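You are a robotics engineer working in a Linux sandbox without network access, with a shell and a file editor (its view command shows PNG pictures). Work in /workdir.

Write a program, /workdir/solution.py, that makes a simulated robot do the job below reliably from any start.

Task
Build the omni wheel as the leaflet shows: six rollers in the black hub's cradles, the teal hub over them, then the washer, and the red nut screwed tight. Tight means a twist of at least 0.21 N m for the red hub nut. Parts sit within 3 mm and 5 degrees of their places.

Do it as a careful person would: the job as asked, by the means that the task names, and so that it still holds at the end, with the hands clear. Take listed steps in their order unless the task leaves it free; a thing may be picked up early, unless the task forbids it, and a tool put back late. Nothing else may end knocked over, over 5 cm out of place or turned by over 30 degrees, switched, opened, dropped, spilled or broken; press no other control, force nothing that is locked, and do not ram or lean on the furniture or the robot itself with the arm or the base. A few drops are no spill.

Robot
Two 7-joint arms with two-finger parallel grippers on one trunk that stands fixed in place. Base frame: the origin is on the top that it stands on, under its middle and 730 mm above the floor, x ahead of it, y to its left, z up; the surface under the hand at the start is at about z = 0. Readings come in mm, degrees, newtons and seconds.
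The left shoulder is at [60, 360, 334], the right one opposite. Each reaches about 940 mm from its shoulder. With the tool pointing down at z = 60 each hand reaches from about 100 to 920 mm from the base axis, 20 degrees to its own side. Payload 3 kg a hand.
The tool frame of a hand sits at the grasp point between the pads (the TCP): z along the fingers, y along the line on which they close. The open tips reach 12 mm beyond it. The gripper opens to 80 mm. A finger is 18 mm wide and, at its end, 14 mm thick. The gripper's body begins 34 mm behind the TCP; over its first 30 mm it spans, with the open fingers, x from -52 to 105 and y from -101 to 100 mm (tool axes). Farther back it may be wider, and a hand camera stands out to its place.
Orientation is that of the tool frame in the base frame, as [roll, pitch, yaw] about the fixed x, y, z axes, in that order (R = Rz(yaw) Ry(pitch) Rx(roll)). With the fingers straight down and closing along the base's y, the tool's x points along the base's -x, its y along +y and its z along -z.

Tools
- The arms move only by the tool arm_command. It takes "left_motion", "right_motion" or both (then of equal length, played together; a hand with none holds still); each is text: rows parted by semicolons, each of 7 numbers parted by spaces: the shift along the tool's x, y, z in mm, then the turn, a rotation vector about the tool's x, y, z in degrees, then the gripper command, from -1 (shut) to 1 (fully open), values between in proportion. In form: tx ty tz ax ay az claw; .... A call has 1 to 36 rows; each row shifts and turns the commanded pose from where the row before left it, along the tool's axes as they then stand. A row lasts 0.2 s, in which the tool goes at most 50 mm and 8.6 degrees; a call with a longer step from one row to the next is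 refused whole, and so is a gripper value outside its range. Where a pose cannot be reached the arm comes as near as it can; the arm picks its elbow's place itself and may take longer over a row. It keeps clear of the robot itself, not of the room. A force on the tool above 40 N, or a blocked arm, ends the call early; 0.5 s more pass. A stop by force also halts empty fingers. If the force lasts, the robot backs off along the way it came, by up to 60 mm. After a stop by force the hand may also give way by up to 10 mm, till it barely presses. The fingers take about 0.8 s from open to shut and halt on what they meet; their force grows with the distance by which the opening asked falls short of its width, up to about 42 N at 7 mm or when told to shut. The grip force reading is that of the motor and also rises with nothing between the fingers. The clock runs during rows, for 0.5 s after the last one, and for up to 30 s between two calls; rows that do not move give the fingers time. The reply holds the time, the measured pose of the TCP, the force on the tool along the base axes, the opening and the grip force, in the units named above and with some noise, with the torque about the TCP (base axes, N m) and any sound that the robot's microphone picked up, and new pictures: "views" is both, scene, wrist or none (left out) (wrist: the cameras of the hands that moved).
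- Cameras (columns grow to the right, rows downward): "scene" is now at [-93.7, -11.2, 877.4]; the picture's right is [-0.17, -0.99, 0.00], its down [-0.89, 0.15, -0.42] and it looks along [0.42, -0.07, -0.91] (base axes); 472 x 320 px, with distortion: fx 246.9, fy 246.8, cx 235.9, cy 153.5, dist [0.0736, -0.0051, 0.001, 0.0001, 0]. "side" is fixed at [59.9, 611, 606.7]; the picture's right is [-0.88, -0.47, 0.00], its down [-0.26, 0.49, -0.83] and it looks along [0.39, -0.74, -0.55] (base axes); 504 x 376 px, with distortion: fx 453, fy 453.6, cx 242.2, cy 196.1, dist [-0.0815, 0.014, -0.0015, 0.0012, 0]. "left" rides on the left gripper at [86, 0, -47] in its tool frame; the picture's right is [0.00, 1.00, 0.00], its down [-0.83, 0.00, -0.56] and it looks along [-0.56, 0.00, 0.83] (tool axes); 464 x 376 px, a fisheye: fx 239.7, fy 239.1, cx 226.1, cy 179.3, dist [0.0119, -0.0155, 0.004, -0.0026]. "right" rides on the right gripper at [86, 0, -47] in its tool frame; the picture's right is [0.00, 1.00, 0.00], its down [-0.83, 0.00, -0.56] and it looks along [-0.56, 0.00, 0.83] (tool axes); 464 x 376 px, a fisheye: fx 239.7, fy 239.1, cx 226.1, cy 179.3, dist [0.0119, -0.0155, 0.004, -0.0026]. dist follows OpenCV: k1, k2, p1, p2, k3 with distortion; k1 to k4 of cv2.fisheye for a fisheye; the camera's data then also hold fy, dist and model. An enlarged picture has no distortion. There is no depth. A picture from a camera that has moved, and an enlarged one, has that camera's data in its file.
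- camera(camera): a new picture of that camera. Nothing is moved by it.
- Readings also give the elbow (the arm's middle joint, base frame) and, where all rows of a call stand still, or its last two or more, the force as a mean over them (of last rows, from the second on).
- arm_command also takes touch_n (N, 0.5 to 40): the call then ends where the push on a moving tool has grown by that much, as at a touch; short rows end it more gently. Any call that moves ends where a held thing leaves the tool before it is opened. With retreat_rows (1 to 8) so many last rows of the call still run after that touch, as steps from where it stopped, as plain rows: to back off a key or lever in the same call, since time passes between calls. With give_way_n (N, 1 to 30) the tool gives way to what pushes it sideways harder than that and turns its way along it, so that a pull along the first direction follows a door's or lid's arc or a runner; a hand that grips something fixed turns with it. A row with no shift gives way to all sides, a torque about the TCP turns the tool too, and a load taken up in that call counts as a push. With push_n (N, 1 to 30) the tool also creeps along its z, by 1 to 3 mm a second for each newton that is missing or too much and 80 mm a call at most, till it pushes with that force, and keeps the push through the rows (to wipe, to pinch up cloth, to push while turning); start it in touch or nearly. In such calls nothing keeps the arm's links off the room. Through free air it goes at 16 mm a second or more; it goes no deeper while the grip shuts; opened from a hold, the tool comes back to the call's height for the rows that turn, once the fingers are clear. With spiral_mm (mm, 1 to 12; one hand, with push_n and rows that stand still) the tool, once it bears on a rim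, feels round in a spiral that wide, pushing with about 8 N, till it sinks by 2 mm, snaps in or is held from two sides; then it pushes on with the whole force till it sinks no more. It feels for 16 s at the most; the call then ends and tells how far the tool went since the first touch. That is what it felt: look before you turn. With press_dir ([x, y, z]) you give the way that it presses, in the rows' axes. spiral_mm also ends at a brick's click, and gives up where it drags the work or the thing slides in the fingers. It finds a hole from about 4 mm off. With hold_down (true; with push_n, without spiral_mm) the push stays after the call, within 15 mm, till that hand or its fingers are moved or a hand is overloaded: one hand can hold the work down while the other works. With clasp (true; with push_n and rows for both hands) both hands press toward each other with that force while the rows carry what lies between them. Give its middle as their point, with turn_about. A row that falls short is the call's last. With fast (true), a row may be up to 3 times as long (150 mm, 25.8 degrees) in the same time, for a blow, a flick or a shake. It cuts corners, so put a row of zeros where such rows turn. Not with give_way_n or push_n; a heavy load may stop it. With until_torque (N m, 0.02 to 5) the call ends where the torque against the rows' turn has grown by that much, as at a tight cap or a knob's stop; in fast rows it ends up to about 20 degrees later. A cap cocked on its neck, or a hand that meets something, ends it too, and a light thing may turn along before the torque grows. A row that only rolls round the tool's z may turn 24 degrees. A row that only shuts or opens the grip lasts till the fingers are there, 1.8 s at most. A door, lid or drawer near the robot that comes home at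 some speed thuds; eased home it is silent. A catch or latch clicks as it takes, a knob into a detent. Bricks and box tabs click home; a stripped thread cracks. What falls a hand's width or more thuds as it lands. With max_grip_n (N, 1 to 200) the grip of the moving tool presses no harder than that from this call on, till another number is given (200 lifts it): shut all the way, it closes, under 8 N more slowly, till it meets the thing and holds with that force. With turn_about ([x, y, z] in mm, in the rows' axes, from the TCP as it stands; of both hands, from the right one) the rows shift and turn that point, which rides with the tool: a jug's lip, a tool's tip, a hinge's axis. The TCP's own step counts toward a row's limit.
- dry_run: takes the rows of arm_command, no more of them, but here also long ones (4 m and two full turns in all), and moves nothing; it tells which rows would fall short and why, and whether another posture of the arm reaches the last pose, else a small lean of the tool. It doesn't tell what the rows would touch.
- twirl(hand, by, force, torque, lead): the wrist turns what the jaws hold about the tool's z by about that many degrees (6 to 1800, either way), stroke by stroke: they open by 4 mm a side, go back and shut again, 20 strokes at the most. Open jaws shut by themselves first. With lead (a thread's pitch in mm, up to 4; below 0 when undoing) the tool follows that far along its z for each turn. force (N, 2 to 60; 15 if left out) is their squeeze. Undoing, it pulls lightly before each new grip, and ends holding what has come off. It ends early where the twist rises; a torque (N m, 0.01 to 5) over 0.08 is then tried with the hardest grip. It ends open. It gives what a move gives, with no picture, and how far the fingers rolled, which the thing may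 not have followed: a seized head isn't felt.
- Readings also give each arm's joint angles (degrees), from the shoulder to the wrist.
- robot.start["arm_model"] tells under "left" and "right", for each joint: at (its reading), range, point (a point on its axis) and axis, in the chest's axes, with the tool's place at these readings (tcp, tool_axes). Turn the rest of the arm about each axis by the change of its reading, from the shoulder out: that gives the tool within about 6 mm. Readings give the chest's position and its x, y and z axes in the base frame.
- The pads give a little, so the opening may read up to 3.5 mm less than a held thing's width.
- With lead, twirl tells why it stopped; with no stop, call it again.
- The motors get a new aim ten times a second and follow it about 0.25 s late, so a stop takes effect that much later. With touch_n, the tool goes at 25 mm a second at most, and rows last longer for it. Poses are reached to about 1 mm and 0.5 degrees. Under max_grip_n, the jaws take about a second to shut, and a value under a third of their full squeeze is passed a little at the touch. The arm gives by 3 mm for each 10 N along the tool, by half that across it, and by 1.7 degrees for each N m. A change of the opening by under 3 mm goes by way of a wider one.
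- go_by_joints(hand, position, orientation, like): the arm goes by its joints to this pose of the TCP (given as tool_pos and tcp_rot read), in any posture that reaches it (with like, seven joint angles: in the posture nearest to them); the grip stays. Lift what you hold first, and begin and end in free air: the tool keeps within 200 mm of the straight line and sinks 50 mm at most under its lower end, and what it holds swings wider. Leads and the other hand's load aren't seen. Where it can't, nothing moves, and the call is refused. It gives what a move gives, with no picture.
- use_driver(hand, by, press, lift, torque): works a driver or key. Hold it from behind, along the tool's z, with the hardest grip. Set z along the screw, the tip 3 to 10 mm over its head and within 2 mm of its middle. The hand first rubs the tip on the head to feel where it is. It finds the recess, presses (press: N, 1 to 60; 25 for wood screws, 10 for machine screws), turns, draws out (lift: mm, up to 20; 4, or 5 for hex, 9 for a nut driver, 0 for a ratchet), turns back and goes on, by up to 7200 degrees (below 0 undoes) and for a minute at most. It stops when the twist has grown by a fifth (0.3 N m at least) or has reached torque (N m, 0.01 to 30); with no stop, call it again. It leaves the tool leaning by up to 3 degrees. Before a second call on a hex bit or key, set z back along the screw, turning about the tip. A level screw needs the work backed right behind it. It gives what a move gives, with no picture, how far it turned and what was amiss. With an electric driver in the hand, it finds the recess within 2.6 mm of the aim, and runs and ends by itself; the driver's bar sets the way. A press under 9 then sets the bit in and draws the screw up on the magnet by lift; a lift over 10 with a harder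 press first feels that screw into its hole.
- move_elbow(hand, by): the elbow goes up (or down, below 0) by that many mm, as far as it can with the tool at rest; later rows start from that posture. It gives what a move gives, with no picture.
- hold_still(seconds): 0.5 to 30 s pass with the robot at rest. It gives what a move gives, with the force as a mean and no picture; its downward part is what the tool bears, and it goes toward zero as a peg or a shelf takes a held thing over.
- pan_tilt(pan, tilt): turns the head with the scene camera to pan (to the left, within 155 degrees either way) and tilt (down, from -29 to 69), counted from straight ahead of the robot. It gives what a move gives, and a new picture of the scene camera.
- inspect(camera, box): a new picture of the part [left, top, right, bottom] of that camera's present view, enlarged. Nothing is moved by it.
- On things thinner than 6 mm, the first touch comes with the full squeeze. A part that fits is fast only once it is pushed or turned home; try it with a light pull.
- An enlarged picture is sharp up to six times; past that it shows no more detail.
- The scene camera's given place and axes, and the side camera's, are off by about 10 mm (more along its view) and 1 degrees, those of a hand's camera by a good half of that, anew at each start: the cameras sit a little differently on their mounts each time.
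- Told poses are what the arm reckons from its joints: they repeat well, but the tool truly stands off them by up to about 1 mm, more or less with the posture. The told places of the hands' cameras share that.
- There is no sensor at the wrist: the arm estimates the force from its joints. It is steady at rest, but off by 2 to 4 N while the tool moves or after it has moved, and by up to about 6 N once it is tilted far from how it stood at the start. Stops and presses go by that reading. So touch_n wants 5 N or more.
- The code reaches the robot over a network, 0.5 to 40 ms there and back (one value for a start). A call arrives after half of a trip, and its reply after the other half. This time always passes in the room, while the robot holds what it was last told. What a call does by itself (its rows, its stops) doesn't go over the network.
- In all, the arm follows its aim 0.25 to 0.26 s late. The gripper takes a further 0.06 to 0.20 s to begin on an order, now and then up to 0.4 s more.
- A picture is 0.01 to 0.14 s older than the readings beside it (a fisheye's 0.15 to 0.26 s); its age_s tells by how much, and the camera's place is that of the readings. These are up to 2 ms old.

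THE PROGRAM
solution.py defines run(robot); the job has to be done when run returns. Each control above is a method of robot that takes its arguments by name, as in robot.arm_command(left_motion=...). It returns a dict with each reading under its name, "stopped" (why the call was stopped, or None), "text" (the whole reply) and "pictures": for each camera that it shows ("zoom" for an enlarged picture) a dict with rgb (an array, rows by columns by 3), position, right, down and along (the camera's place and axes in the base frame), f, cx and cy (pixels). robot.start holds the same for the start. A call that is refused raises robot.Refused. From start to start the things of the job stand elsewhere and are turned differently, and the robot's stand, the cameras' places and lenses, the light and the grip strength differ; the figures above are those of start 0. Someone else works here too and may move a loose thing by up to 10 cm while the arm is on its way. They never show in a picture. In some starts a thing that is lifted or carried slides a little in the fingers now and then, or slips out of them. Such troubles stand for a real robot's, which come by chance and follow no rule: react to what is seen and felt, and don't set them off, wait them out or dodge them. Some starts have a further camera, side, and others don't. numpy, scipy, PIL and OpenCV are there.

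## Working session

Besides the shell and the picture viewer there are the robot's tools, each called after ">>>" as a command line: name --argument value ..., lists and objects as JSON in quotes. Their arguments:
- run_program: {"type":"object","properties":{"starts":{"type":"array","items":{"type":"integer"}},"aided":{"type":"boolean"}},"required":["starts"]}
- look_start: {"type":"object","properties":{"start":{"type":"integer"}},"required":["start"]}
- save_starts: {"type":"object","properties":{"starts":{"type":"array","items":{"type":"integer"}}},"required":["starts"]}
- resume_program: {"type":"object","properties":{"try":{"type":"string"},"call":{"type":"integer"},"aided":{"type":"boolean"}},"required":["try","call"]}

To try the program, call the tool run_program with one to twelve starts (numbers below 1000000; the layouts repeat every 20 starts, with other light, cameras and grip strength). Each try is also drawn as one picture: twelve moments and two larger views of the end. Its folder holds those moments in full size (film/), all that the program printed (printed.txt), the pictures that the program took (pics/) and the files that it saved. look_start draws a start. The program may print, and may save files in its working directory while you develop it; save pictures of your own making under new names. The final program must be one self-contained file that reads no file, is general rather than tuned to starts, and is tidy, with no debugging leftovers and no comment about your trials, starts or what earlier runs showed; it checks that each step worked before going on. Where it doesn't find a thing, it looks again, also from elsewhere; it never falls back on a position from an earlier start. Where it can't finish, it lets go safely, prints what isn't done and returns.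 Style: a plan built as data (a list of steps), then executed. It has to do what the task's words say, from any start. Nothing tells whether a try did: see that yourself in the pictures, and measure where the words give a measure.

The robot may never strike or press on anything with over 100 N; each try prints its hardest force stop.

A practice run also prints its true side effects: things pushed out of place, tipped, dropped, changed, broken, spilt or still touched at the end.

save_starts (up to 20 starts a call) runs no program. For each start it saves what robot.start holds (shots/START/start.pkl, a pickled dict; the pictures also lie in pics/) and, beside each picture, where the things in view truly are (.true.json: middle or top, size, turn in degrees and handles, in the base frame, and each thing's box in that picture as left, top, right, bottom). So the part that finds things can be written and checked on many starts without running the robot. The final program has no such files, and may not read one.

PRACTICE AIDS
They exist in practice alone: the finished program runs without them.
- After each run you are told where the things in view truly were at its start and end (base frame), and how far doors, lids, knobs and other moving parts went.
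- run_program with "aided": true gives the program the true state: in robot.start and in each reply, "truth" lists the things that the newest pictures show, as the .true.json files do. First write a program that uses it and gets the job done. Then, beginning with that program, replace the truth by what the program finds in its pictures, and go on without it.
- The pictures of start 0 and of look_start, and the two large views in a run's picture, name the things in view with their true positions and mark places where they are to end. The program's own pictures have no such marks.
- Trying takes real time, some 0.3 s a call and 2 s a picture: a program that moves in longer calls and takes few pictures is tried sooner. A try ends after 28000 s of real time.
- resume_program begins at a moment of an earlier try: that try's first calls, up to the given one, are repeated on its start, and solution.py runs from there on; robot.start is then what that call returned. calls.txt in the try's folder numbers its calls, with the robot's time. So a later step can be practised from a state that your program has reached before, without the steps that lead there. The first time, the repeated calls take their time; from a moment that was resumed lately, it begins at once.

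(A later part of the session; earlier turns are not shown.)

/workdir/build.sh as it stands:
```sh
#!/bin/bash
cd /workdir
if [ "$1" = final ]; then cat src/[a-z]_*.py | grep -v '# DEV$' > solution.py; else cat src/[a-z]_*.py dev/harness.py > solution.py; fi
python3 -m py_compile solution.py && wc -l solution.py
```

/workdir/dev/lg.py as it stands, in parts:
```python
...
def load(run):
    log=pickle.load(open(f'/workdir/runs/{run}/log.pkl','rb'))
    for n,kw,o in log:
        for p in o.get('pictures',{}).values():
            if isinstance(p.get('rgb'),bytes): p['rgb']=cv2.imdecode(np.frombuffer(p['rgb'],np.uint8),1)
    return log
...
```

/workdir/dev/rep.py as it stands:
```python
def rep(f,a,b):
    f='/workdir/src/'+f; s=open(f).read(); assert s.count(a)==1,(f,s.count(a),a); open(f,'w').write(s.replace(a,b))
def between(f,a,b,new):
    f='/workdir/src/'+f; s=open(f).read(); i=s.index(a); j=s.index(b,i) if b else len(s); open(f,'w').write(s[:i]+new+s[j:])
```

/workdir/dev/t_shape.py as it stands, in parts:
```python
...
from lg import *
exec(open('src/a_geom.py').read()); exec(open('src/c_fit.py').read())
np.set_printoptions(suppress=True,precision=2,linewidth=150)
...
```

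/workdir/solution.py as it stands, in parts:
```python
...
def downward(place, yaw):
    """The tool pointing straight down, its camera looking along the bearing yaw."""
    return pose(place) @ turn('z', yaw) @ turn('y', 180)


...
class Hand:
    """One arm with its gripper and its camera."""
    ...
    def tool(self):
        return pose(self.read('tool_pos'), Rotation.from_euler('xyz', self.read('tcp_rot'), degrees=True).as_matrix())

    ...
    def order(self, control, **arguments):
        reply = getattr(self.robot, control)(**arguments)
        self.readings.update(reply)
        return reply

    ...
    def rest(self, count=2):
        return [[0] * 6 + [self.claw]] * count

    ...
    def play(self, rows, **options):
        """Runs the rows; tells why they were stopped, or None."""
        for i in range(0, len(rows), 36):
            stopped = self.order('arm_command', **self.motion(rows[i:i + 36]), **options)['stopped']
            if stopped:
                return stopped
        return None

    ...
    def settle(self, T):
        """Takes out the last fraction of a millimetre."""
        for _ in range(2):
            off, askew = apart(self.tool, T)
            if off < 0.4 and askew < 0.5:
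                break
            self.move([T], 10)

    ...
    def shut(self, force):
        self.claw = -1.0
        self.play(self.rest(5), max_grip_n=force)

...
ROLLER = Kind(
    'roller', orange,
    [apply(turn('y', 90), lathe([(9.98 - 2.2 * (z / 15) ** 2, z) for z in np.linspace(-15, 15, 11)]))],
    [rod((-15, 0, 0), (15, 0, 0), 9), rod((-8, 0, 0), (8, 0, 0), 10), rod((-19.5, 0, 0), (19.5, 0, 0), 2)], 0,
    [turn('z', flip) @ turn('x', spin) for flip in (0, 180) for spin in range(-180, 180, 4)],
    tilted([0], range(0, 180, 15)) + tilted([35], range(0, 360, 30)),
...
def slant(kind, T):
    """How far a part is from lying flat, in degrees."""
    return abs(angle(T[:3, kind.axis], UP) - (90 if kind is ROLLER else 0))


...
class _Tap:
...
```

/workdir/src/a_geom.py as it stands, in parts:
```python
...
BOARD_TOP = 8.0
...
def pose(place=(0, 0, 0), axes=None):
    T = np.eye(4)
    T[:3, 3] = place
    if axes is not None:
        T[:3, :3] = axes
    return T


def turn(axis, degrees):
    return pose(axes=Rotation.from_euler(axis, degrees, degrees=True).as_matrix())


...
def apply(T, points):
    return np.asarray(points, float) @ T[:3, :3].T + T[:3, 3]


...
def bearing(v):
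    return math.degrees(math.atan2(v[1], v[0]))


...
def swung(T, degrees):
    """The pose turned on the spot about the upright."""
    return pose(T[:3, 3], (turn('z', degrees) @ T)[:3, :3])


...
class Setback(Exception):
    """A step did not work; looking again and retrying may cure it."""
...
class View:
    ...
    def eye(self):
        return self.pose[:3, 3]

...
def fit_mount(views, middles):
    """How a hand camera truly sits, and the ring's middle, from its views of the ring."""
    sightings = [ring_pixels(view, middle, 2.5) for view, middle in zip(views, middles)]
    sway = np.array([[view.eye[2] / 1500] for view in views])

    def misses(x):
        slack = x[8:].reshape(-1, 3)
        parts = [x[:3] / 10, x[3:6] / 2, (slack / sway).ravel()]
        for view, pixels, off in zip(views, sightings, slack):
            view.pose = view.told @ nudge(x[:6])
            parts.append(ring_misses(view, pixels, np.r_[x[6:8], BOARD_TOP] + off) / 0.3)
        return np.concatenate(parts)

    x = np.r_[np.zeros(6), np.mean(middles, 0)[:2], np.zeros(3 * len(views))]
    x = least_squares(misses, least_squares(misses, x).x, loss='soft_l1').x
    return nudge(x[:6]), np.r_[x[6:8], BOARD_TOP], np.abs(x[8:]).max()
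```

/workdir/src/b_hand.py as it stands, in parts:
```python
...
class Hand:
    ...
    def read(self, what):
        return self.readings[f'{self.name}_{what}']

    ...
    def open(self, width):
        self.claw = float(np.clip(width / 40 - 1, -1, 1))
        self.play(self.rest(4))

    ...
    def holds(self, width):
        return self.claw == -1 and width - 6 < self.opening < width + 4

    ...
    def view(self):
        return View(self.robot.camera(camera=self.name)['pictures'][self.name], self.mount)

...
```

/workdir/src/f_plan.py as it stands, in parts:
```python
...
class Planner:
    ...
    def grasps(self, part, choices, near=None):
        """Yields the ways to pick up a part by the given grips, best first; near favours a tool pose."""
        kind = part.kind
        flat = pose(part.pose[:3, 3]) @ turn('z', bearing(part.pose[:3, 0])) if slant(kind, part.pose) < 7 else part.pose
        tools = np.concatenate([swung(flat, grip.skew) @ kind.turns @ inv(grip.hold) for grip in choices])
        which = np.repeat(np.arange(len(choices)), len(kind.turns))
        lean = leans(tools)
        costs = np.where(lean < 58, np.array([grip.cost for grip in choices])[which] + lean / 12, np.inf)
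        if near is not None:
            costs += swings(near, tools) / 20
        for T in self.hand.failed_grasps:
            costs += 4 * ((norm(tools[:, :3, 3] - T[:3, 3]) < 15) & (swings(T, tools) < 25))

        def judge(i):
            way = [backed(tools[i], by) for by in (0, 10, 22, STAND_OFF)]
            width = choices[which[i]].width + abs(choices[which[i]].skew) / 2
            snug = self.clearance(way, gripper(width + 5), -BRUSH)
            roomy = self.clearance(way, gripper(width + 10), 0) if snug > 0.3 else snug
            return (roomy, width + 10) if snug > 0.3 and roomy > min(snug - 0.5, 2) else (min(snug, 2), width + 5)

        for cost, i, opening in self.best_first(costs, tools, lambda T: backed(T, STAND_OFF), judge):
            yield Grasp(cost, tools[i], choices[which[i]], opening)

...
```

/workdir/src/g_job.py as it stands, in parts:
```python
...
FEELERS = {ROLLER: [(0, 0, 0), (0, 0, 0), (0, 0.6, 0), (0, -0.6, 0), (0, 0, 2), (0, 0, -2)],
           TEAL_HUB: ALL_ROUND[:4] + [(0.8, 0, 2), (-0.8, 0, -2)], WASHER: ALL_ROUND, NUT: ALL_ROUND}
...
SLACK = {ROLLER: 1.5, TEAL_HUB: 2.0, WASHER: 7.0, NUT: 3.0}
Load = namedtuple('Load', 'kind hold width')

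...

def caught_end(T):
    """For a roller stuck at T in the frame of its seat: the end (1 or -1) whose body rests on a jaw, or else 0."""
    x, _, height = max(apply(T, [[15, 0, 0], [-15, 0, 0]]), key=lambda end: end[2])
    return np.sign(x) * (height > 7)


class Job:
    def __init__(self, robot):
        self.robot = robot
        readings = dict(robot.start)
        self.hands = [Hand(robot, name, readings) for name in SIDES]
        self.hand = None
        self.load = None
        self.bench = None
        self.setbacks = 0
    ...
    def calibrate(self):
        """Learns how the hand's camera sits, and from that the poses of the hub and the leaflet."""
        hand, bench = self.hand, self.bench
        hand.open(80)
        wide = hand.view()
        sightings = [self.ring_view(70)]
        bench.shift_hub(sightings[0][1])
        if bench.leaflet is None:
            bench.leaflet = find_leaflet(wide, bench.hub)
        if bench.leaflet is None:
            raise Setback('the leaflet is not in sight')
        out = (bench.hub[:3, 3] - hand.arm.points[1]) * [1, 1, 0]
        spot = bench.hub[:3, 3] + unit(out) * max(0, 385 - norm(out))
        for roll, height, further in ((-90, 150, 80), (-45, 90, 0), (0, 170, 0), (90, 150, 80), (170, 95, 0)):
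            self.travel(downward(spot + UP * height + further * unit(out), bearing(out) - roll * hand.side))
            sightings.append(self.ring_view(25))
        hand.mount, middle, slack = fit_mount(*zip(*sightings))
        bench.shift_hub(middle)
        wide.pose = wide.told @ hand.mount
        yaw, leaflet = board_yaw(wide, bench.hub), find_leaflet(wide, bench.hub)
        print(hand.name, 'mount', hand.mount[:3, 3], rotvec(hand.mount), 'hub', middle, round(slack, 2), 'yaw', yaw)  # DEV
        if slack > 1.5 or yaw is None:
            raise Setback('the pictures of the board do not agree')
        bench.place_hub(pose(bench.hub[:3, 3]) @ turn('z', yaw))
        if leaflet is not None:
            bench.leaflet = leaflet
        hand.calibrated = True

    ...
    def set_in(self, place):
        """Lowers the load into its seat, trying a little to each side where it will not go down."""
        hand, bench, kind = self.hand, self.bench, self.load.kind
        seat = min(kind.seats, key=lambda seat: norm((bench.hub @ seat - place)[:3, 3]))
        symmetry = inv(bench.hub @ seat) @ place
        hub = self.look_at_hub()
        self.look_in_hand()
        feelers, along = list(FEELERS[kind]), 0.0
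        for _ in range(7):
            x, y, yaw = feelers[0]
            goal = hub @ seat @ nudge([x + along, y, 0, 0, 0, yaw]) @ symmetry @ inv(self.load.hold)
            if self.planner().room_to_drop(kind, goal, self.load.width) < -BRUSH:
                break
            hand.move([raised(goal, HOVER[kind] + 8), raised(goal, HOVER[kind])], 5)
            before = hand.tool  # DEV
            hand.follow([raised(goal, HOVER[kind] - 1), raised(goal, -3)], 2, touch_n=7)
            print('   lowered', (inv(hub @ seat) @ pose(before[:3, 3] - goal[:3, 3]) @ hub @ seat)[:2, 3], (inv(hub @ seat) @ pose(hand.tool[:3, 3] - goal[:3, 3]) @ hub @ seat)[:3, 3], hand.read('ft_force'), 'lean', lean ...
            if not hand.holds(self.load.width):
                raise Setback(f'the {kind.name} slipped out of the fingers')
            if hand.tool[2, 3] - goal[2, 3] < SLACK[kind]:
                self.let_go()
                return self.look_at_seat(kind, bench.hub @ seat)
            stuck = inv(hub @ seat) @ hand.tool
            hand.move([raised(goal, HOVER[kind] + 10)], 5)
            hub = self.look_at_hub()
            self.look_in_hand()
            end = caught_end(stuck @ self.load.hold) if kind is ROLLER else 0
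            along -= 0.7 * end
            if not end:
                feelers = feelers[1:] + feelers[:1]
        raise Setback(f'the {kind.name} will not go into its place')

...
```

```bash
cd /workdir && cat > /tmp/e.py <<'EOF'
import sys; sys.path.insert(0,'dev')
from rep import *
rep('a_geom.py','''"""How a hand camera truly sits, and the ring's middle, from its views of the ring."""''','''"""From a hand camera's views of the ring: how it truly sits, the ring's middle, and by how many degrees they disagree."""''')
rep('a_geom.py','''    sway = np.array([[view.eye[2] / 1500] for view in views])
''','''    heights = np.array([[view.eye[2]] for view in views])
''')
rep('a_geom.py','(slack / sway).ravel()]','(1500 * slack / heights).ravel()]')
rep('a_geom.py','np.r_[x[6:8], BOARD_TOP], np.abs(x[8:]).max()','np.r_[x[6:8], BOARD_TOP], np.degrees(np.abs(x[8:].reshape(-1, 3) / heights).max())')
rep('g_job.py','hand.mount, middle, slack = fit_mount','hand.mount, middle, discord = fit_mount')
rep('g_job.py','round(slack, 2)','round(discord, 2)')
rep('g_job.py','if slack > 1.5 or yaw is None','if discord > 1 or yaw is None')
rep('f_plan.py','''        flat = pose(part.pose[:3, 3]) @ turn('z', bearing(part.pose[:3, 0])) if slant(kind, part.pose) < 7 else part.pose
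        tools = np.concatenate([swung(flat, grip.skew)''','''        lying = part.pose
        if math.radians(slant(kind, lying)) * kind.radius < 2.1:
            lying = pose(lying[:3, 3]) @ turn('z', bearing(lying[:3, 0]))
        tools = np.concatenate([swung(lying, grip.skew)''')
rep('b_hand.py','width - 6 < self.opening < width + 4','width - 6 < self.opening < width + 1.5')
between('g_job.py','def caught_end(T):','class Job:','''def high_end(T):
    """For a roller at T in the frame of its seat: its higher end (1 or -1), and the height of that end."""
    x, _, height = max(apply(T, [[15, 0, 0], [-15, 0, 0]]), key=lambda end: end[2])
    return np.sign(x), height


''')
rep('g_job.py','feelers, along = list(FEELERS[kind]), 0.0','feelers, along, slack = list(FEELERS[kind]), 0.0, SLACK[kind]')
rep('g_job.py','goal[2, 3] < SLACK[kind]:','goal[2, 3] < slack:')
between('g_job.py','            end = caught_end(','        raise Setback(f\'the {kind.name} will not go','''            end, height = high_end(stuck @ self.load.hold)
            if kind is ROLLER and height > BODY_ON_JAW:
                along -= 0.7 * end
            elif kind is ROLLER and height < PINS_IN_JAWS and slack < PINS_IN_JAWS:
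                slack = PINS_IN_JAWS
            else:
                feelers = feelers[1:] + feelers[:1]
''')
rep('g_job.py',"Load = namedtuple","PINS_IN_JAWS, BODY_ON_JAW = 3.0, 7.0\nLoad = namedtuple")
EOF
python3 /tmp/e.py && ./build.sh && python3 -c "
import ast;ast.parse(open('/workdir/solution.py').read())"
```

```text
2003 solution.py
```

>>> run_program --starts '[1043,1034,1039,1030,1033,1036,1021,1024]' --aided true

```text
start 1043: the program ran to its end; ended at 1416 s after 871 calls; force stops 0; side effects: none; picture: runs/040_start1043/film.png
truly, at the start (base frame, mm): orange roller middle [368.0, 87.0, 18.0], turned 123.0 degrees; orange roller middle [403.0, -48.0, 10.0], turned -179.0 degrees; orange roller middle [147.0, 138.0, 10.0], turned 166.0 degrees; orange roller middle [400.0, -146.0, 10.0], turned 32.0 degrees; orange roller middle [282.0, 50.0, 18.0], turned -68.0 degrees; orange roller middle [185.0, 38.0, 18.0], turned 164.0 degrees; teal upper hub middle [214.0, -217.0, 18.0], turned -160.0 degrees; steel hub washer middle [318.0, -315.0, 19.0], turned -90.0 degrees; red hub nut middle [138.0, -111.0, 7.0], turned 104.0 degrees; orange club t-shirt middle [536.0, -500.0, 39.0], its own corners (two of the hem, then the upper outer ends) [[617.0, -504.0, 6.0], [541.0, -523.0, 5.0], [520.0, -401.0, 5.0], [597.0, -573.0, 7.0]], the middle of its top edge [444.0, -447.0, 6.0], 17% lying open; gray shirt tote middle [545.0, -490.0, 43.0], turned 90.0 degrees; leaflet middle [561.0, -83.0, 133.0], turned -88.0 degrees
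truly, at the end (base frame, mm): orange roller middle [313.0, -51.0, 19.0], turned 119.0 degrees; orange roller middle [276.0, -114.0, 19.0], turned 180.0 degrees; orange roller middle [240.0, -51.0, 19.0], turned -121.0 degrees; orange roller middle [240.0, -92.0, 19.0], turned -61.0 degrees; orange roller middle [312.0, -93.0, 19.0], turned -121.0 degrees; orange roller middle [277.0, -30.0, 19.0], turned 179.0 degrees; teal upper hub middle [276.0, -72.0, 29.0], turned -150.0 degrees; steel hub washer middle [277.0, -72.0, 38.0], turned -92.0 degrees; red hub nut middle [277.0, -72.0, 46.0], turned 68.0 degrees
lowered 11 picks 9 cpu 55 {'the nut does not resist a twist of 0.21 N m': 2, 'The wheel is built and its nut is tight.': 1}

start 1034: the program ran to its end; ended at 670 s after 408 calls; force stops 0; side effects: none; picture: runs/040_start1034/film.png
truly, at the start (base frame, mm): orange roller middle [297.0, 184.0, 18.0], turned -27.0 degrees; orange roller middle [433.0, 243.0, 10.0], turned 110.0 degrees; orange roller middle [468.0, 329.0, 10.0], turned 79.0 degrees; orange roller middle [203.0, 258.0, 10.0], turned -47.0 degrees; orange roller middle [451.0, 192.0, 10.0], turned -135.0 degrees; orange roller middle [443.0, 27.0, 10.0], turned 79.0 degrees; teal upper hub middle [280.0, -43.0, 19.0], turned -90.0 degrees; steel hub washer middle [368.0, -165.0, 19.0], turned -90.0 degrees; red hub nut middle [241.0, 82.0, 15.0], turned -178.0 degrees; leaflet middle [619.0, 104.0, 133.0], turned -91.0 degrees; black lower hub middle [328.0, 80.0, 31.0], turned -90.0 degrees; omni wheel kit board middle [320.0, 80.0, 12.0], turned -90.0 degrees
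truly, at the end (base frame, mm): orange roller middle [329.0, 122.0, 19.0], turned 0.0 degrees; orange roller middle [328.0, 38.0, 19.0], turned 0.0 degrees; orange roller middle [365.0, 100.0, 19.0], turned 119.0 degrees; orange roller middle [292.0, 60.0, 19.0], turned -60.0 degrees; orange roller middle [364.0, 59.0, 19.0], turned -121.0 degrees; orange roller middle [292.0, 102.0, 19.0], turned 59.0 degrees; teal upper hub middle [328.0, 80.0, 29.0], turned -91.0 degrees; steel hub washer middle [328.0, 80.0, 38.0], turned -92.0 degrees; red hub nut middle [328.0, 80.0, 46.0], turned 99.0 degrees
lowered 9 picks 10 cpu 73 {'the fingers met something on the way to the roller': 1, 'The wheel is built and its nut is tight.': 1}

start 1039: the program ran to its end; ended at 711 s after 433 calls; force stops 0; side effects: none; picture: runs/040_start1039/film.png
truly, at the start (base frame, mm): orange roller middle [459.0, 30.0, 10.0], turned 108.0 degrees; orange roller middle [203.0, 221.0, 10.0], turned -51.0 degrees; orange roller middle [240.0, 305.0, 18.0], turned -139.0 degrees; orange roller middle [200.0, -34.0, 10.0], turned 25.0 degrees; orange roller middle [469.0, 320.0, 10.0], turned -156.0 degrees; orange roller middle [404.0, 239.0, 18.0], turned -158.0 degrees; teal upper hub middle [238.0, -136.0, 16.0], turned 161.0 degrees; steel hub washer middle [368.0, -165.0, 19.0], turned -90.0 degrees; red hub nut middle [411.0, -62.0, 15.0], turned -116.0 degrees; leaflet middle [587.0, 64.0, 133.0], turned -89.0 degrees; orange club t-shirt middle [586.0, -350.0, 39.0], its own corners (two of the hem, then the upper outer ends) [[667.0, -355.0, 6.0], [591.0, -373.0, 5.0], [570.0, -252.0, 5.0], [647.0, -423.0, 7.0]], the middle of its top edge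 [494.0, -297.0, 6.0], 17% lying open; gray shirt tote middle [595.0, -340.0, 43.0], turned 90.0 degrees; black lower hub middle [328.0, 80.0, 31.0], turned -90.0 degrees; omni wheel kit board middle [320.0, 80.0, 12.0], turned -90.0 degrees
truly, at the end (base frame, mm): orange roller middle [292.0, 102.0, 19.0], turned -120.0 degrees; orange roller middle [292.0, 60.0, 19.0], turned -60.0 degrees; orange roller middle [329.0, 122.0, 19.0], turned -180.0 degrees; orange roller middle [365.0, 59.0, 19.0], turned 60.0 degrees; orange roller middle [328.0, 39.0, 19.0], turned 179.0 degrees; orange roller middle [364.0, 101.0, 19.0], turned 119.0 degrees; teal upper hub middle [328.0, 80.0, 29.0], turned -151.0 degrees; steel hub washer middle [328.0, 80.0, 38.0], turned -91.0 degrees; red hub nut middle [328.0, 80.0, 46.0], turned 0.0 degrees
lowered 11 picks 10 cpu 60 {'the fingers met something on the way to the roller': 1, 'The wheel is built and its nut is tight.': 1}

start 1030: the program ran to its end; ended at 647 s after 405 calls; force stops 0; side effects: none; picture: runs/040_start1030/film.png
truly, at the start (base frame, mm): orange roller middle [368.0, 289.0, 10.0], turned -118.0 degrees; orange roller middle [443.0, 192.0, 10.0], turned 50.0 degrees; orange roller middle [445.0, -44.0, 10.0], turned -67.0 degrees; orange roller middle [257.0, 293.0, 10.0], turned -135.0 degrees; orange roller middle [240.0, 52.0, 18.0], turned 129.0 degrees; orange roller middle [196.0, 142.0, 10.0], turned -67.0 degrees; teal upper hub middle [311.0, -146.0, 20.0], turned 71.0 degrees; steel hub washer middle [368.0, -265.0, 19.0], turned -90.0 degrees; red hub nut middle [257.0, -245.0, 15.0], turned 103.0 degrees; orange club t-shirt middle [586.0, -450.0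, 39.0], its own corners (two of the hem, then the upper outer ends) [[667.0, -455.0, 6.0], [591.0, -473.0, 5.0], [570.0, -352.0, 5.0], [647.0, -523.0, 7.0]], the middle of its top edge [494.0, -397.0, 6.0], 17% lying open; gray shirt tote middle [595.0, -440.0, 43.0], turned 90.0 degrees; leaflet middle [613.0, 46.0, 133.0], turned -92.0 degrees
truly, at the end (base frame, mm): orange roller middle [291.0, 1.0, 19.0], turned -121.0 degrees; orange roller middle [362.0, -41.0, 19.0], turned 59.0 degrees; orange roller middle [290.0, -40.0, 19.0], turned 119.0 degrees; orange roller middle [326.0, -62.0, 19.0], turned 179.0 degrees; orange roller middle [363.0, 0.0, 19.0], turned 119.0 degrees; orange roller middle [327.0, 22.0, 19.0], turned -1.0 degrees; teal upper hub middle [327.0, -20.0, 29.0], turned 89.0 degrees; steel hub washer middle [326.0, -19.0, 38.0], turned -75.0 degrees; red hub nut middle [326.0, -20.0, 46.0], turned 74.0 degrees
lowered 10 picks 9 cpu 47 {'The wheel is built and its nut is tight.': 1}

start 1033: the program ran to its end; ended at 823 s after 482 calls; force stops 0; side effects: none; picture: runs/040_start1033/film.png
truly, at the start (base frame, mm): orange roller middle [168.0, -155.0, 18.0], turned 0.0 degrees; orange roller middle [360.0, -167.0, 10.0], turned 96.0 degrees; orange roller middle [132.0, 126.0, 18.0], turned -114.0 degrees; orange roller middle [197.0, 182.0, 18.0], turned -51.0 degrees; orange roller middle [296.0, 184.0, 18.0], turned -164.0 degrees; orange roller middle [142.0, 32.0, 18.0], turned 99.0 degrees; teal upper hub middle [107.0, -58.0, 14.0], turned 1.0 degrees; steel hub washer middle [268.0, -315.0, 19.0], turned -90.0 degrees; red hub nut middle [104.0, -174.0, 7.0], turned -126.0 degrees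; orange club t-shirt middle [486.0, -500.0, 39.0], its own corners (two of the hem, then the upper outer ends) [[567.0, -504.0, 6.0], [491.0, -523.0, 5.0], [470.0, -401.0, 5.0], [547.0, -573.0, 7.0]], the middle of its top edge [394.0, -447.0, 6.0], 17% lying open; gray shirt tote middle [495.0, -490.0, 43.0], turned 90.0 degrees; leaflet middle [465.0, -85.0, 133.0], turned -90.0 degrees
truly, at the end (base frame, mm): orange roller middle [228.0, -28.0, 19.0], turned 0.0 degrees; orange roller middle [228.0, -112.0, 19.0], turned -1.0 degrees; orange roller middle [265.0, -50.0, 19.0], turned -61.0 degrees; orange roller middle [264.0, -91.0, 19.0], turned -121.0 degrees; orange roller middle [193.0, -49.0, 19.0], turned -121.0 degrees; orange roller middle [192.0, -91.0, 19.0], turned 119.0 degrees; teal upper hub middle [228.0, -70.0, 29.0], turned -30.0 degrees; steel hub washer middle [229.0, -70.0, 38.0], turned -94.0 degrees; red hub nut middle [228.0, -70.0, 46.0], turned 126.0 degrees
lowered 16 picks 11 cpu 95 {'the fingers met something on the way to the roller': 1, 'the teal hub is not seen well in the fingers': 1, 'The wheel is built and its nut is tight.': 1}

start 1036: the program ran to its end; ended at 714 s after 418 calls; force stops 0; side effects: none; picture: runs/040_start1036/film.png
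truly, at the start (base frame, mm): orange roller middle [244.0, 233.0, 10.0], turned 177.0 degrees; orange roller middle [340.0, 88.0, 18.0], turned -22.0 degrees; orange roller middle [337.0, 167.0, 18.0], turned -159.0 degrees; orange roller middle [223.0, 173.0, 18.0], turned 6.0 degrees; orange roller middle [446.0, 193.0, 10.0], turned 38.0 degrees; orange roller middle [235.0, -42.0, 18.0], turned 120.0 degrees; teal upper hub middle [336.0, -190.0, 20.0], turned -107.0 degrees; steel hub washer middle [368.0, -315.0, 19.0], turned -90.0 degrees; red hub nut middle [231.0, -135.0, 15.0], turned 161.0 degrees; leaflet middle [601.0, -62.0, 133.0], turned -95.0 degrees; black lower hub middle [328.0, -70.0, 31.0], turned -90.0 degrees; omni wheel kit board middle [320.0, -70.0, 12.0], turned -90.0 degrees; orange club t-shirt middle [586.0, -500.0, 39.0], its own corners (two of the hem, then the upper outer ends) [[667.0, -505.0, 6.0], [591.0, -523.0, 5.0], [570.0, -402.0, 5.0], [647.0, -573.0, 7.0]], the middle of its top edge [494.0, -447.0, 6.0], 17% lying open; gray shirt tote middle [595.0, -490.0, 43.0], turned 90.0 degrees
truly, at the end (base frame, mm): orange roller middle [328.0, -112.0, 19.0], turned 180.0 degrees; orange roller middle [292.0, -49.0, 19.0], turned -120.0 degrees; orange roller middle [364.0, -91.0, 19.0], turned -121.0 degrees; orange roller middle [364.0, -49.0, 19.0], turned -61.0 degrees; orange roller middle [329.0, -28.0, 19.0], turned 0.0 degrees; orange roller middle [292.0, -91.0, 19.0], turned 119.0 degrees; teal upper hub middle [328.0, -70.0, 29.0], turned -91.0 degrees; steel hub washer middle [328.0, -70.0, 38.0], turned -92.0 degrees; red hub nut middle [328.0, -70.0, 46.0], turned 85.0 degrees
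lowered 11 picks 9 cpu 74 {'the fingers met something on the way to the roller': 1, 'the roller is not where it was': 1, 'The wheel is built and its nut is tight.': 1}

start 1021: the program ran to its end; ended at 642 s after 406 calls; force stops 0; side effects: none; picture: runs/040_start1021/film.png
truly, at the start (base frame, mm): orange roller middle [414.0, -177.0, 18.0], turned 40.0 degrees; orange roller middle [243.0, 86.0, 18.0], turned 102.0 degrees; orange roller middle [252.0, 144.0, 18.0], turned -35.0 degrees; orange roller middle [454.0, 208.0, 10.0], turned -144.0 degrees; orange roller middle [197.0, -62.0, 10.0], turned -60.0 degrees; orange roller middle [408.0, 288.0, 10.0], turned -117.0 degrees; teal upper hub middle [260.0, -269.0, 19.0], turned -145.0 degrees; steel hub washer middle [368.0, -265.0, 19.0], turned -90.0 degrees; red hub nut middle [383.0, -367.0, 7.0], turned -34.0 degrees; leaflet middle [601.0, -18.0, 133.0], turned -87.0 degrees; orange club t-shirt middle [586.0, -450.0, 39.0], its own corners (two of the hem, then the upper outer ends) [[667.0, -454.0, 6.0], [591.0, -472.0, 5.0], [570.0, -351.0, 5.0], [647.0, -523.0, 7.0]], the middle of its top edge [494.0, -397.0, 6.0], 17% lying open; gray shirt tote middle [595.0, -440.0, 43.0], turned 90.0 degrees; black lower hub middle [328.0, -20.0, 31.0], turned -90.0 degrees; omni wheel kit board middle [320.0, -20.0, 12.0], turned -90.0 degrees
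truly, at the end (base frame, mm): orange roller middle [293.0, 1.0, 19.0], turned 59.0 degrees; orange roller middle [293.0, -41.0, 19.0], turned 119.0 degrees; orange roller middle [365.0, -42.0, 19.0], turned -121.0 degrees; orange roller middle [365.0, 1.0, 19.0], turned 119.0 degrees; orange roller middle [329.0, -62.0, 19.0], turned 0.0 degrees; orange roller middle [330.0, 22.0, 19.0], turned 180.0 degrees; teal upper hub middle [329.0, -20.0, 29.0], turned -151.0 degrees; steel hub washer middle [329.0, -20.0, 38.0], turned -91.0 degrees; red hub nut middle [329.0, -20.0, 46.0], turned -67.0 degrees
lowered 14 picks 9 cpu 43 {'The wheel is built and its nut is tight.': 1}

start 1024: the program ran to its end; ended at 828 s after 486 calls; force stops 0; side effects: none; picture: runs/040_start1024/film.png
truly, at the start (base frame, mm): orange roller middle [446.0, 35.0, 10.0], turned 131.0 degrees; orange roller middle [346.0, 350.0, 10.0], turned 158.0 degrees; orange roller middle [228.0, 210.0, 18.0], turned 16.0 degrees; orange roller middle [439.0, 285.0, 10.0], turned 115.0 degrees; orange roller middle [241.0, -27.0, 18.0], turned -144.0 degrees; orange roller middle [237.0, 308.0, 18.0], turned -149.0 degrees; teal upper hub middle [204.0, -183.0, 14.0], turned -149.0 degrees; steel hub washer middle [368.0, -215.0, 19.0], turned -90.0 degrees; red hub nut middle [445.0, -120.0, 7.0], turned -15.0 degrees; leaflet middle [592.0, 71.0, 133.0], turned -92.0 degrees; orange club t-shirt middle [586.0, -400.0, 39.0], its own corners (two of the hem, then the upper outer ends) [[667.0, -405.0, 6.0], [591.0, -423.0, 5.0], [570.0, -302.0, 5.0], [647.0, -473.0, 7.0]], the middle of its top edge [494.0, -347.0, 6.0], 17% lying open; gray shirt tote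 middle [595.0, -390.0, 43.0], turned 90.0 degrees; black lower hub middle [328.0, 30.0, 31.0], turned -90.0 degrees; omni wheel kit board middle [320.0, 30.0, 12.0], turned -90.0 degrees
truly, at the end (base frame, mm): orange roller middle [365.0, 52.0, 19.0], turned 119.0 degrees; orange roller middle [292.0, 11.0, 19.0], turned 118.0 degrees; orange roller middle [329.0, 73.0, 19.0], turned -1.0 degrees; orange roller middle [365.0, 11.0, 19.0], turned 59.0 degrees; orange roller middle [328.0, -10.0, 19.0], turned 179.0 degrees; orange roller middle [293.0, 53.0, 19.0], turned -122.0 degrees; teal upper hub middle [329.0, 32.0, 29.0], turned -151.0 degrees; steel hub washer middle [328.0, 32.0, 38.0], turned -93.0 degrees; red hub nut middle [328.0, 32.0, 46.0], turned -99.0 degrees
lowered 10 picks 11 cpu 70 {'the right hand did not arrive (stopped in row 12 (right hand): the hel': 1, 'the fingers did not close on the roller': 1, 'the fingers met something on the way to the roller': 3, 'The wheel is built and its nut is tight.': 1}
```

```bash
cd /workdir; cat /tmp/n.py; grep -n "take\|felt\|^nut\| nut \[" runs/040_start1043/debug.txt | cut -c1-170 | sed -n '3,22p;60,200p' | awk 'NR<=34 || NR>95'
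```

```text
import sys,pickle; 
log=pickle.load(open(f'/workdir/runs/{sys.argv[1]}/log.pkl','rb'))
for i,(n,kw,o) in enumerate(log):
    if 'until_torque' in kw or (i>int(sys.argv[2]) and n=='arm_command' and ' -1.000;' in str(kw.get('left_motion',kw.get('right_motion'))) and 'max_grip_n' not in kw):
        h='left' if 'left_motion' in kw else 'right'
        print(i,kw.get('until_torque'),o['stopped'] and o['stopped'][:150],o[h+'_wrist_torque'],o[h+'_ft_force'],o[h+'_joint angles'])
100:   [272] close nut [ 137.7 -112.3    6.6] yaw 123.3 tilt 0.7 share 0.86 | err [-0.3 -1.3 -0.4] true yaw 104.0 tilt 0 z [0.0, 13.0]
101:   [276] close nut [ 138.2 -111.3    6.1] yaw -87.6 tilt 1.8 share 0.79 | err [ 0.2 -0.3 -0.9] true yaw 104.0 tilt 0 z [0.0, 13.0]
102:   [280] close nut [ 137.4 -111.6    6.3] yaw -87.3 tilt 1.3 share 0.80 | err [-0.6 -0.6 -0.7] true yaw 104.0 tilt 0 z [0.0, 13.0]
104:   [285] held nut [ 142.1 -117.3   45.7] yaw -87.2 tilt 0.2 share 0.91 | err [ 0.1 -1.3 -0.3] true yaw 104.0 tilt 0 z [39.0, 52.0] in hand [-0.78 -0.8  10.09] axis [ 
106:   [289] held nut [278.1 -70.7  84.3] yaw -90.1 tilt 0.3 share 0.90 | err [-0.9 -0.7  0.3] true yaw 101.0 tilt 0 z [78.0, 91.0] in hand [-0.47 -0.62 10.02] axis [  9.
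109:   [294] seated nut [277.  -70.9  53.7] yaw -0.3 tilt 3.7 share 0.74 | err [-1.  -0.9 -0.3] true yaw 101.0 tilt 0 z [47.0, 60.0]
111:   [299] nut nut [277.2 -70.7  53.9] yaw 1.7 tilt 0.7 share 0.91 | err [-0.8 -0.7 -0.1] true yaw 101.0 tilt 0 z [47.0, 60.0]
112:    take 62.6 j7 97.7 op 27.1 21.3 F [0.2, -0.6, -0.5] nut 101.0 [278.0, -70.0, 54.0] hub -90.0 0
113:    take 62.0 j7 71.5 op 27.1 21.5 F [-0.1, 0.0, -1.3] nut 162.0 [278.0, -70.0, 53.0] hub -91.0 0
114:    take 61.0 j7 70.3 op 27.0 21.3 F [-1.3, 1.6, 0.0] nut -138.0 [278.0, -70.0, 52.0] hub -91.0 0
115:    take 59.4 j7 70.2 op 27.0 20.6 F [-1.3, 0.1, -0.6] nut -78.0 [278.0, -70.0, 51.0] hub -90.0 0
116:    take 58.0 j7 70.6 op 27.1 20.8 F [-0.7, -0.6, 0.4] nut -18.0 [278.0, -70.0, 50.0] hub -90.0 0
117:    take 58.1 j7 70.5 op 27.0 21.2 F [-1.4, 0.7, -0.9] nut 46.0 [278.0, -71.0, 49.0] hub -90.0 0
118:    take 56.6 j7 70.1 op 27.1 21.7 F [-1.8, 0.1, 0.1] nut 106.0 [278.0, -71.0, 48.0] hub -90.0 0
119:    take 56.3 j7 70.5 op 27.0 21.2 F [-1.0, 1.1, -1.5] nut 166.0 [278.0, -70.0, 47.0] hub -90.0 0
120:    take 54.9 j7 14.2 op 27.1 25.5 F [0.4, 2.6, -0.1] nut 87.0 [278.0, -70.0, 47.0] hub -89.0 0
121:    take 56.1 j7 -36.9 op 27.0 25.5 F [-1.1, 0.0, -0.3] nut 82.0 [278.0, -70.0, 46.0] hub -91.0 0
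122:    felt True
123:    take 55.2 j7 11.1 op 27.1 25.8 F [-1.5, 0.3, 0.0] nut 82.0 [277.0, -70.0, 46.0] hub -90.0 0
124:    take 54.6 j7 -37.7 op 27.1 24.6 F [0.2, 2.7, 0.9] nut 81.0 [278.0, -71.0, 46.0] hub -90.0 0
163:    felt False
164:    take 55.4 j7 83.1 op 27.1 20.8 F [-0.5, 0.2, 0.7] nut 75.0 [278.0, -71.0, 46.0] hub -90.0 0
165:    take 56.1 j7 24.3 op 26.6 28.0 F [-0.5, 0.3, 0.1] nut 76.0 [278.0, -71.0, 46.0] hub -89.0 0
166:    take 55.6 j7 -36.4 op 27.1 25.7 F [-0.6, 0.1, -0.5] nut 74.0 [278.0, -71.0, 46.0] hub -91.0 0
167:    felt False
168:    take 55.3 j7 83.1 op 27.1 21.0 F [-1.8, -0.1, -0.4] nut 74.0 [278.0, -71.0, 46.0] hub -91.0 0
169:    take 55.7 j7 20.7 op 26.8 25.7 F [-0.5, 3.2, 1.4] nut 74.0 [277.0, -71.0, 46.0] hub -90.0 0
170:    take 55.2 j7 -37.0 op 27.1 25.9 F [-1.5, 3.5, 1.6] nut 73.0 [277.0, -71.0, 46.0] hub -91.0 0
171:    felt False
172:    take 55.6 j7 82.5 op 27.1 21.2 F [-1.3, 0.3, 0.3] nut 73.0 [277.0, -71.0, 46.0] hub -91.0 0
173:    take 55.7 j7 12.5 op 26.8 28.3 F [-1.1, 0.6, 0.3] nut 74.0 [277.0, -71.0, 46.0] hub -90.0 0
174:    take 55.3 j7 -37.3 op 27.1 26.0 F [-1.8, 0.3, -0.5] nut 73.0 [277.0, -71.0, 46.0] hub -91.0 0
175:    felt True
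176:    take 55.2 j7 10.3 op 26.8 25.7 F [-1.9, 0.6, -0.2] nut 73.0 [277.0, -71.0, 46.0] hub -91.0 0
239:    take 55.9 j7 81.7 op 26.8 20.9 F [-1.7, 0.2, -0.4] nut 69.0 [277.0, -72.0, 46.0] hub -91.0 0
240:    take 54.7 j7 29.3 op 27.1 25.7 F [-1.8, 0.4, 1.4] nut 71.0 [277.0, -72.0, 46.0] hub -89.0 0
241:    take 55.9 j7 -35.9 op 26.8 25.6 F [-1.0, 1.8, -0.1] nut 69.0 [277.0, -72.0, 46.0] hub -91.0 0
242:    felt True
243:    take 55.1 j7 12.0 op 26.8 28.4 F [-1.7, -0.5, -0.7] nut 70.0 [276.0, -72.0, 46.0] hub -90.0 0
244:    take 55.7 j7 -37.9 op 26.8 29.2 F [-0.8, -0.2, -0.9] nut 68.0 [277.0, -72.0, 46.0] hub -91.0 0
245:    felt True
246:    take 56.0 j7 11.8 op 26.8 28.3 F [-1.6, 1.4, -0.1] nut 69.0 [276.0, -72.0, 46.0] hub -90.0 0
247:    take 55.6 j7 -37.0 op 26.8 29.1 F [-1.2, 2.9, 1.1] nut 68.0 [277.0, -72.0, 46.0] hub -91.0 0
248:    felt True
249:    take 55.4 j7 -17.9 op 26.8 26.2 F [-0.2, 1.5, -0.2] nut 69.0 [276.0, -72.0, 46.0] hub -90.0 0
250:   [864] nut nut [276.7 -72.9  46.7] yaw -1.5 tilt 2.8 share 0.69 | err [-0.3 -0.9  0.7] true yaw 68.0 tilt 0 z [40.0, 53.0]
```

```bash
cd /workdir && cat > /tmp/n2.py <<'EOF'
import sys,pickle; 
log=pickle.load(open(f'/workdir/runs/{sys.argv[1]}/log.pkl','rb'))
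prev=None;k=0
first=min(i for i,e in enumerate(log) if 'until_torque' in e[1])
for i,(n,kw,o) in enumerate(log):
    if n!='arm_command' or i<first-1: continue
    h='left' if 'left_motion' in kw else 'right'
    rows=[r.split() for r in kw[h+'_motion'].split(';')]
    roll=sum(float(r[5]) for r in rows)
    if rows[0][6]=='-1.000' and roll>5:
        T={t['name']:t for t in o.get('truth',[])}
        print(i,'roll',round(roll),'until',kw.get('until_torque'),'STOP' if o['stopped'] else '    ','Tz',prev[h+'_wrist_torque'][2],'->',o[h+'_wrist_torque'][2],'dj7',round(o[h+'_joint angles'][6]-prev[h+'_joint angles'][6],1),'grip',prev[h+'_grasp_force'],o[h+'_grasp_force'],'nut',T.get('red hub nut',{}).get('yaw'),'hub',T.get('black lower hub',{}).get('yaw'))
    prev=o
EOF
python3 /tmp/n2.py 040_start1043 | sed -n '5,42p'; for r in 040_start1034 040_start1030 040_start1024; do echo $r; python3 /tmp/n2.py $r | tail -n +7; done
```

```text
326 roll 300 until 0.18      Tz 0.12 -> 0.01 dj7 -265.7 grip 20.8 21.7 nut 45.0 hub -90.0
332 roll 300 until 0.18      Tz -0.01 -> -0.05 dj7 -264.8 grip 21.2 20.7 nut 106.0 hub -90.0
338 roll 300 until 0.18      Tz 0.0 -> -0.01 dj7 -265.1 grip 21.7 21.0 nut 166.0 hub -90.0
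344 roll 300 until 0.18 STOP Tz 0.0 -> -0.04 dj7 -94.6 grip 21.2 22.1 nut 87.0 hub -89.0
349 roll 120 until None      Tz -0.16 -> 0.04 dj7 -105.3 grip 25.5 23.9 nut 82.0 hub -91.0
355 roll 18 until 0.21 STOP Tz -0.16 -> -0.04 dj7 -8.2 grip 25.5 25.1 nut 81.0 hub -91.0
361 roll 120 until None      Tz 0.06 -> -0.06 dj7 -104.3 grip 25.8 24.0 nut 81.0 hub -91.0
367 roll 18 until 0.21      Tz -0.06 -> -0.06 dj7 -15.4 grip 24.6 23.7 nut 81.0 hub -91.0
373 roll 300 until 0.18 STOP Tz 0.0 -> 0.01 dj7 -51.1 grip 20.6 20.2 nut 82.0 hub -89.0
379 roll 120 until None      Tz 0.01 -> -0.24 dj7 -104.3 grip 25.6 23.7 nut 79.0 hub -91.0
383 roll 18 until 0.21      Tz -0.16 -> -0.18 dj7 -15.8 grip 26.0 24.0 nut 79.0 hub -91.0
387 roll 300 until 0.18 STOP Tz -0.13 -> -0.08 dj7 -56.0 grip 21.2 22.1 nut 81.0 hub -89.0
393 roll 120 until None      Tz -0.06 -> -0.09 dj7 -104.7 grip 28.5 24.4 nut 78.0 hub -91.0
398 roll 18 until 0.21 STOP Tz -0.08 -> -0.11 dj7 -11.7 grip 28.2 27.5 nut 79.0 hub -90.0
404 roll 120 until None      Tz 0.0 -> 0.04 dj7 -104.2 grip 25.2 24.9 nut 77.0 hub -91.0
409 roll 18 until 0.21      Tz 0.06 -> -0.04 dj7 -15.3 grip 25.8 24.4 nut 77.0 hub -91.0
415 roll 300 until 0.18 STOP Tz -0.08 -> -0.16 dj7 -156.0 grip 21.4 21.6 nut 78.0 hub -89.0
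420 roll 120 until None      Tz -0.09 -> 0.17 dj7 -104.4 grip 25.1 24.5 nut 76.0 hub -91.0
426 roll 18 until 0.21      Tz -0.16 -> 0.01 dj7 -15.3 grip 25.8 23.6 nut 76.0 hub -91.0
430 roll 300 until 0.18 STOP Tz 0.0 -> -0.3 dj7 -43.2 grip 21.3 21.3 nut 78.0 hub -89.0
435 roll 120 until None      Tz -0.13 -> -0.16 dj7 -103.6 grip 29.4 23.3 nut 76.0 hub -91.0
441 roll 18 until 0.21      Tz 0.0 -> -0.02 dj7 -15.3 grip 25.6 23.9 nut 76.0 hub -91.0
460 roll 300 until 0.18 STOP Tz -0.08 -> -0.21 dj7 -173.5 grip 20.6 24.7 nut 78.0 hub -89.0
466 roll 120 until None      Tz 0.02 -> -0.03 dj7 -105.8 grip 26.0 25.4 nut 76.0 hub -91.0
472 roll 18 until 0.21 STOP Tz -0.2 -> -0.1 dj7 -12.0 grip 29.0 26.5 nut 78.0 hub -90.0
478 roll 120 until None      Tz -0.1 -> 0.01 dj7 -104.8 grip 25.5 25.4 nut 76.0 hub -91.0
482 roll 18 until 0.21      Tz -0.17 -> 0.01 dj7 -15.3 grip 25.8 23.4 nut 76.0 hub -91.0
488 roll 300 until 0.18 STOP Tz -0.05 -> -0.2 dj7 -194.3 grip 21.2 23.3 nut 77.0 hub -89.0
494 roll 120 until None      Tz -0.08 -> -0.06 dj7 -105.5 grip 29.2 24.3 nut 75.0 hub -91.0
499 roll 18 until 0.21      Tz -0.06 -> -0.08 dj7 -15.3 grip 28.6 26.7 nut 75.0 hub -91.0
505 roll 300 until 0.18 STOP Tz -0.14 -> -0.13 dj7 -172.3 grip 20.7 22.0 nut 76.0 hub -89.0
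511 roll 120 until None      Tz -0.15 -> -0.11 dj7 -105.2 grip 28.4 22.7 nut 74.0 hub -91.0
516 roll 18 until 0.21      Tz -0.08 -> -0.02 dj7 -14.9 grip 28.4 26.4 nut 74.0 hub -91.0
522 roll 300 until 0.18 STOP Tz -0.27 -> -0.23 dj7 -24.8 grip 20.8 20.4 nut 76.0 hub -89.0
528 roll 120 until None      Tz -0.1 -> -0.02 dj7 -103.5 grip 28.0 25.5 nut 74.0 hub -91.0
532 roll 18 until 0.21      Tz -0.13 -> 0.02 dj7 -15.6 grip 25.7 24.6 nut 73.0 hub -91.0
538 roll 300 until 0.18 STOP Tz -0.06 -> -0.01 dj7 -57.0 grip 21.0 20.4 nut 75.0 hub -89.0
544 roll 120 until None      Tz 0.0 -> 0.11 dj7 -104.0 grip 25.7 26.5 nut 73.0 hub -91.0
040_start1034
354 roll 300 until 0.18      Tz -0.14 -> -0.08 dj7 258.4 grip 22.4 21.8 nut -117.0 hub -90.0
359 roll 300 until 0.18 STOP Tz -0.11 -> 0.07 dj7 86.5 grip 22.0 22.0 nut 155.0 hub -89.0
365 roll 120 until None      Tz 0.01 -> 0.02 dj7 103.0 grip 26.9 26.6 nut 103.0 hub -91.0
370 roll 18 until 0.21 STOP Tz -0.11 -> 0.0 dj7 14.6 grip 27.5 26.2 nut 103.0 hub -90.0
376 roll 120 until None      Tz 0.01 -> 0.0 dj7 103.5 grip 27.2 27.6 nut 101.0 hub -91.0
382 roll 18 until 0.21 STOP Tz -0.02 -> 0.1 dj7 1.3 grip 27.2 27.5 nut 103.0 hub -89.0
388 roll 120 until None      Tz -0.12 -> -0.02 dj7 104.0 grip 28.3 28.4 nut 100.0 hub -91.0
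392 roll 18 until 0.21 STOP Tz -0.01 -> 0.0 dj7 1.5 grip 27.2 27.8 nut 101.0 hub -90.0
398 roll 60 until None      Tz -0.04 -> -0.07 dj7 51.5 grip 27.5 28.2 nut 99.0 hub -91.0
040_start1030
329 roll 300 until 0.18      Tz -0.31 -> 0.03 dj7 -261.8 grip 21.0 20.9 nut 162.0 hub -90.0
335 roll 300 until 0.18 STOP Tz -0.13 -> -0.28 dj7 -164.6 grip 20.9 21.4 nut 82.0 hub -89.0
341 roll 120 until None      Tz -0.19 -> 0.2 dj7 -102.7 grip 20.4 20.9 nut 77.0 hub -91.0
347 roll 18 until 0.21      Tz -0.14 -> 0.0 dj7 -15.7 grip 21.0 20.8 nut 77.0 hub -90.0
353 roll 300 until 0.18 STOP Tz 0.0 -> -0.09 dj7 -6.5 grip 21.3 21.0 nut 78.0 hub -89.0
359 roll 120 until None      Tz -0.08 -> 0.06 dj7 -102.7 grip 20.7 21.0 nut 76.0 hub -91.0
365 roll 18 until 0.21 STOP Tz -0.19 -> -0.06 dj7 -4.0 grip 20.8 21.5 nut 77.0 hub -90.0
371 roll 120 until None      Tz -0.03 -> -0.09 dj7 -102.8 grip 20.8 20.9 nut 75.0 hub -91.0
377 roll 18 until 0.21 STOP Tz -0.28 -> -0.23 dj7 -3.5 grip 21.3 21.3 nut 76.0 hub -90.0
383 roll 120 until None      Tz -0.15 -> -0.19 dj7 -102.7 grip 21.2 20.8 nut 74.0 hub -91.0
389 roll 18 until 0.21 STOP Tz -0.03 -> 0.0 dj7 -3.1 grip 21.3 21.3 nut 75.0 hub -89.0
395 roll 60 until None      Tz -0.3 -> -0.25 dj7 -51.8 grip 21.0 21.3 nut 74.0 hub -91.0
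040_start1024
433 roll 300 until 0.18      Tz -0.07 -> -0.05 dj7 259.6 grip 23.4 23.7 nut 46.0 hub -90.0
439 roll 300 until 0.18 STOP Tz -0.13 -> -0.24 dj7 111.4 grip 24.0 22.8 nut -69.0 hub -89.0
445 roll 120 until None      Tz -0.18 -> -0.09 dj7 103.2 grip 30.3 30.1 nut -94.0 hub -91.0
449 roll 18 until 0.21 STOP Tz -0.17 -> -0.03 dj7 6.7 grip 29.9 29.4 nut -93.0 hub -90.0
453 roll 120 until None      Tz 0.0 -> 0.14 dj7 103.3 grip 29.9 30.2 nut -97.0 hub -91.0
458 roll 18 until 0.21 STOP Tz -0.19 -> -0.06 dj7 13.3 grip 29.9 29.8 nut -97.0 hub -90.0
464 roll 120 until None      Tz -0.11 -> 0.13 dj7 102.6 grip 30.0 30.7 nut -99.0 hub -91.0
470 roll 18 until 0.21 STOP Tz -0.05 -> -0.11 dj7 12.6 grip 29.7 29.8 nut -98.0 hub -90.0
476 roll 60 until None      Tz -0.13 -> -0.13 dj7 51.9 grip 29.4 30.0 nut -99.0 hub -91.0
```

```bash
cd /workdir && ./build.sh && cat >> solution.py <<'EOF'

def run(robot):
    t = _Tap(robot); globals()['TAP'] = t
    readings = dict(robot.start)
    h = Hand(t, 'left', readings)
    spot = h.tool[:3, 3].copy()
    def nut():
        T = {x['name']: x for x in t.truth}
        return T['red hub nut']['yaw'], T['black lower hub']['yaw']
    def take(sq):
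        h.open(37); h.roll(-15 - h.wrist); h.settle(downward([spot[0], spot[1], 55.5], bearing(-h.tool[:3, 0])))
        if sq: h.shut(sq)
    def probe(sq, level, by=18, rate=3):
        take(sq); w = h.wrist; g = h.read('grasp_force')
        s = h.play([[0, 0, 0, 0, 0, rate, h.claw]] * int(by / rate) + h.rest(), until_torque=level)
        return ('S%d' % round(h.wrist - w)) if s else '-', g
    for level in (0.08, 0.12, 0.16, 0.21):
        print('air', level, [probe(0, level)[0] for _ in range(5)])
    for sq in (30, 200):
        for level in (0.12, 0.16, 0.21, 0.26, 0.32, 0.4):
            r = [probe(sq, level, 36, 6) for _ in range(4)]
            print('grip', sq, r[0][1], level, [a for a, _ in r], nut())
    take(0)
    for tq in (0.25, 0.4):
        o = h.order('twirl', hand='left', by=120, torque=tq, lead=1.25, force=20)
        print(tq, nut(), [l for l in o['text'].split('\n') if not l.startswith(('left_', 'right_', 'chest', 'head', 'left j', 'right j'))])
EOF
```

```text
2003 solution.py
```

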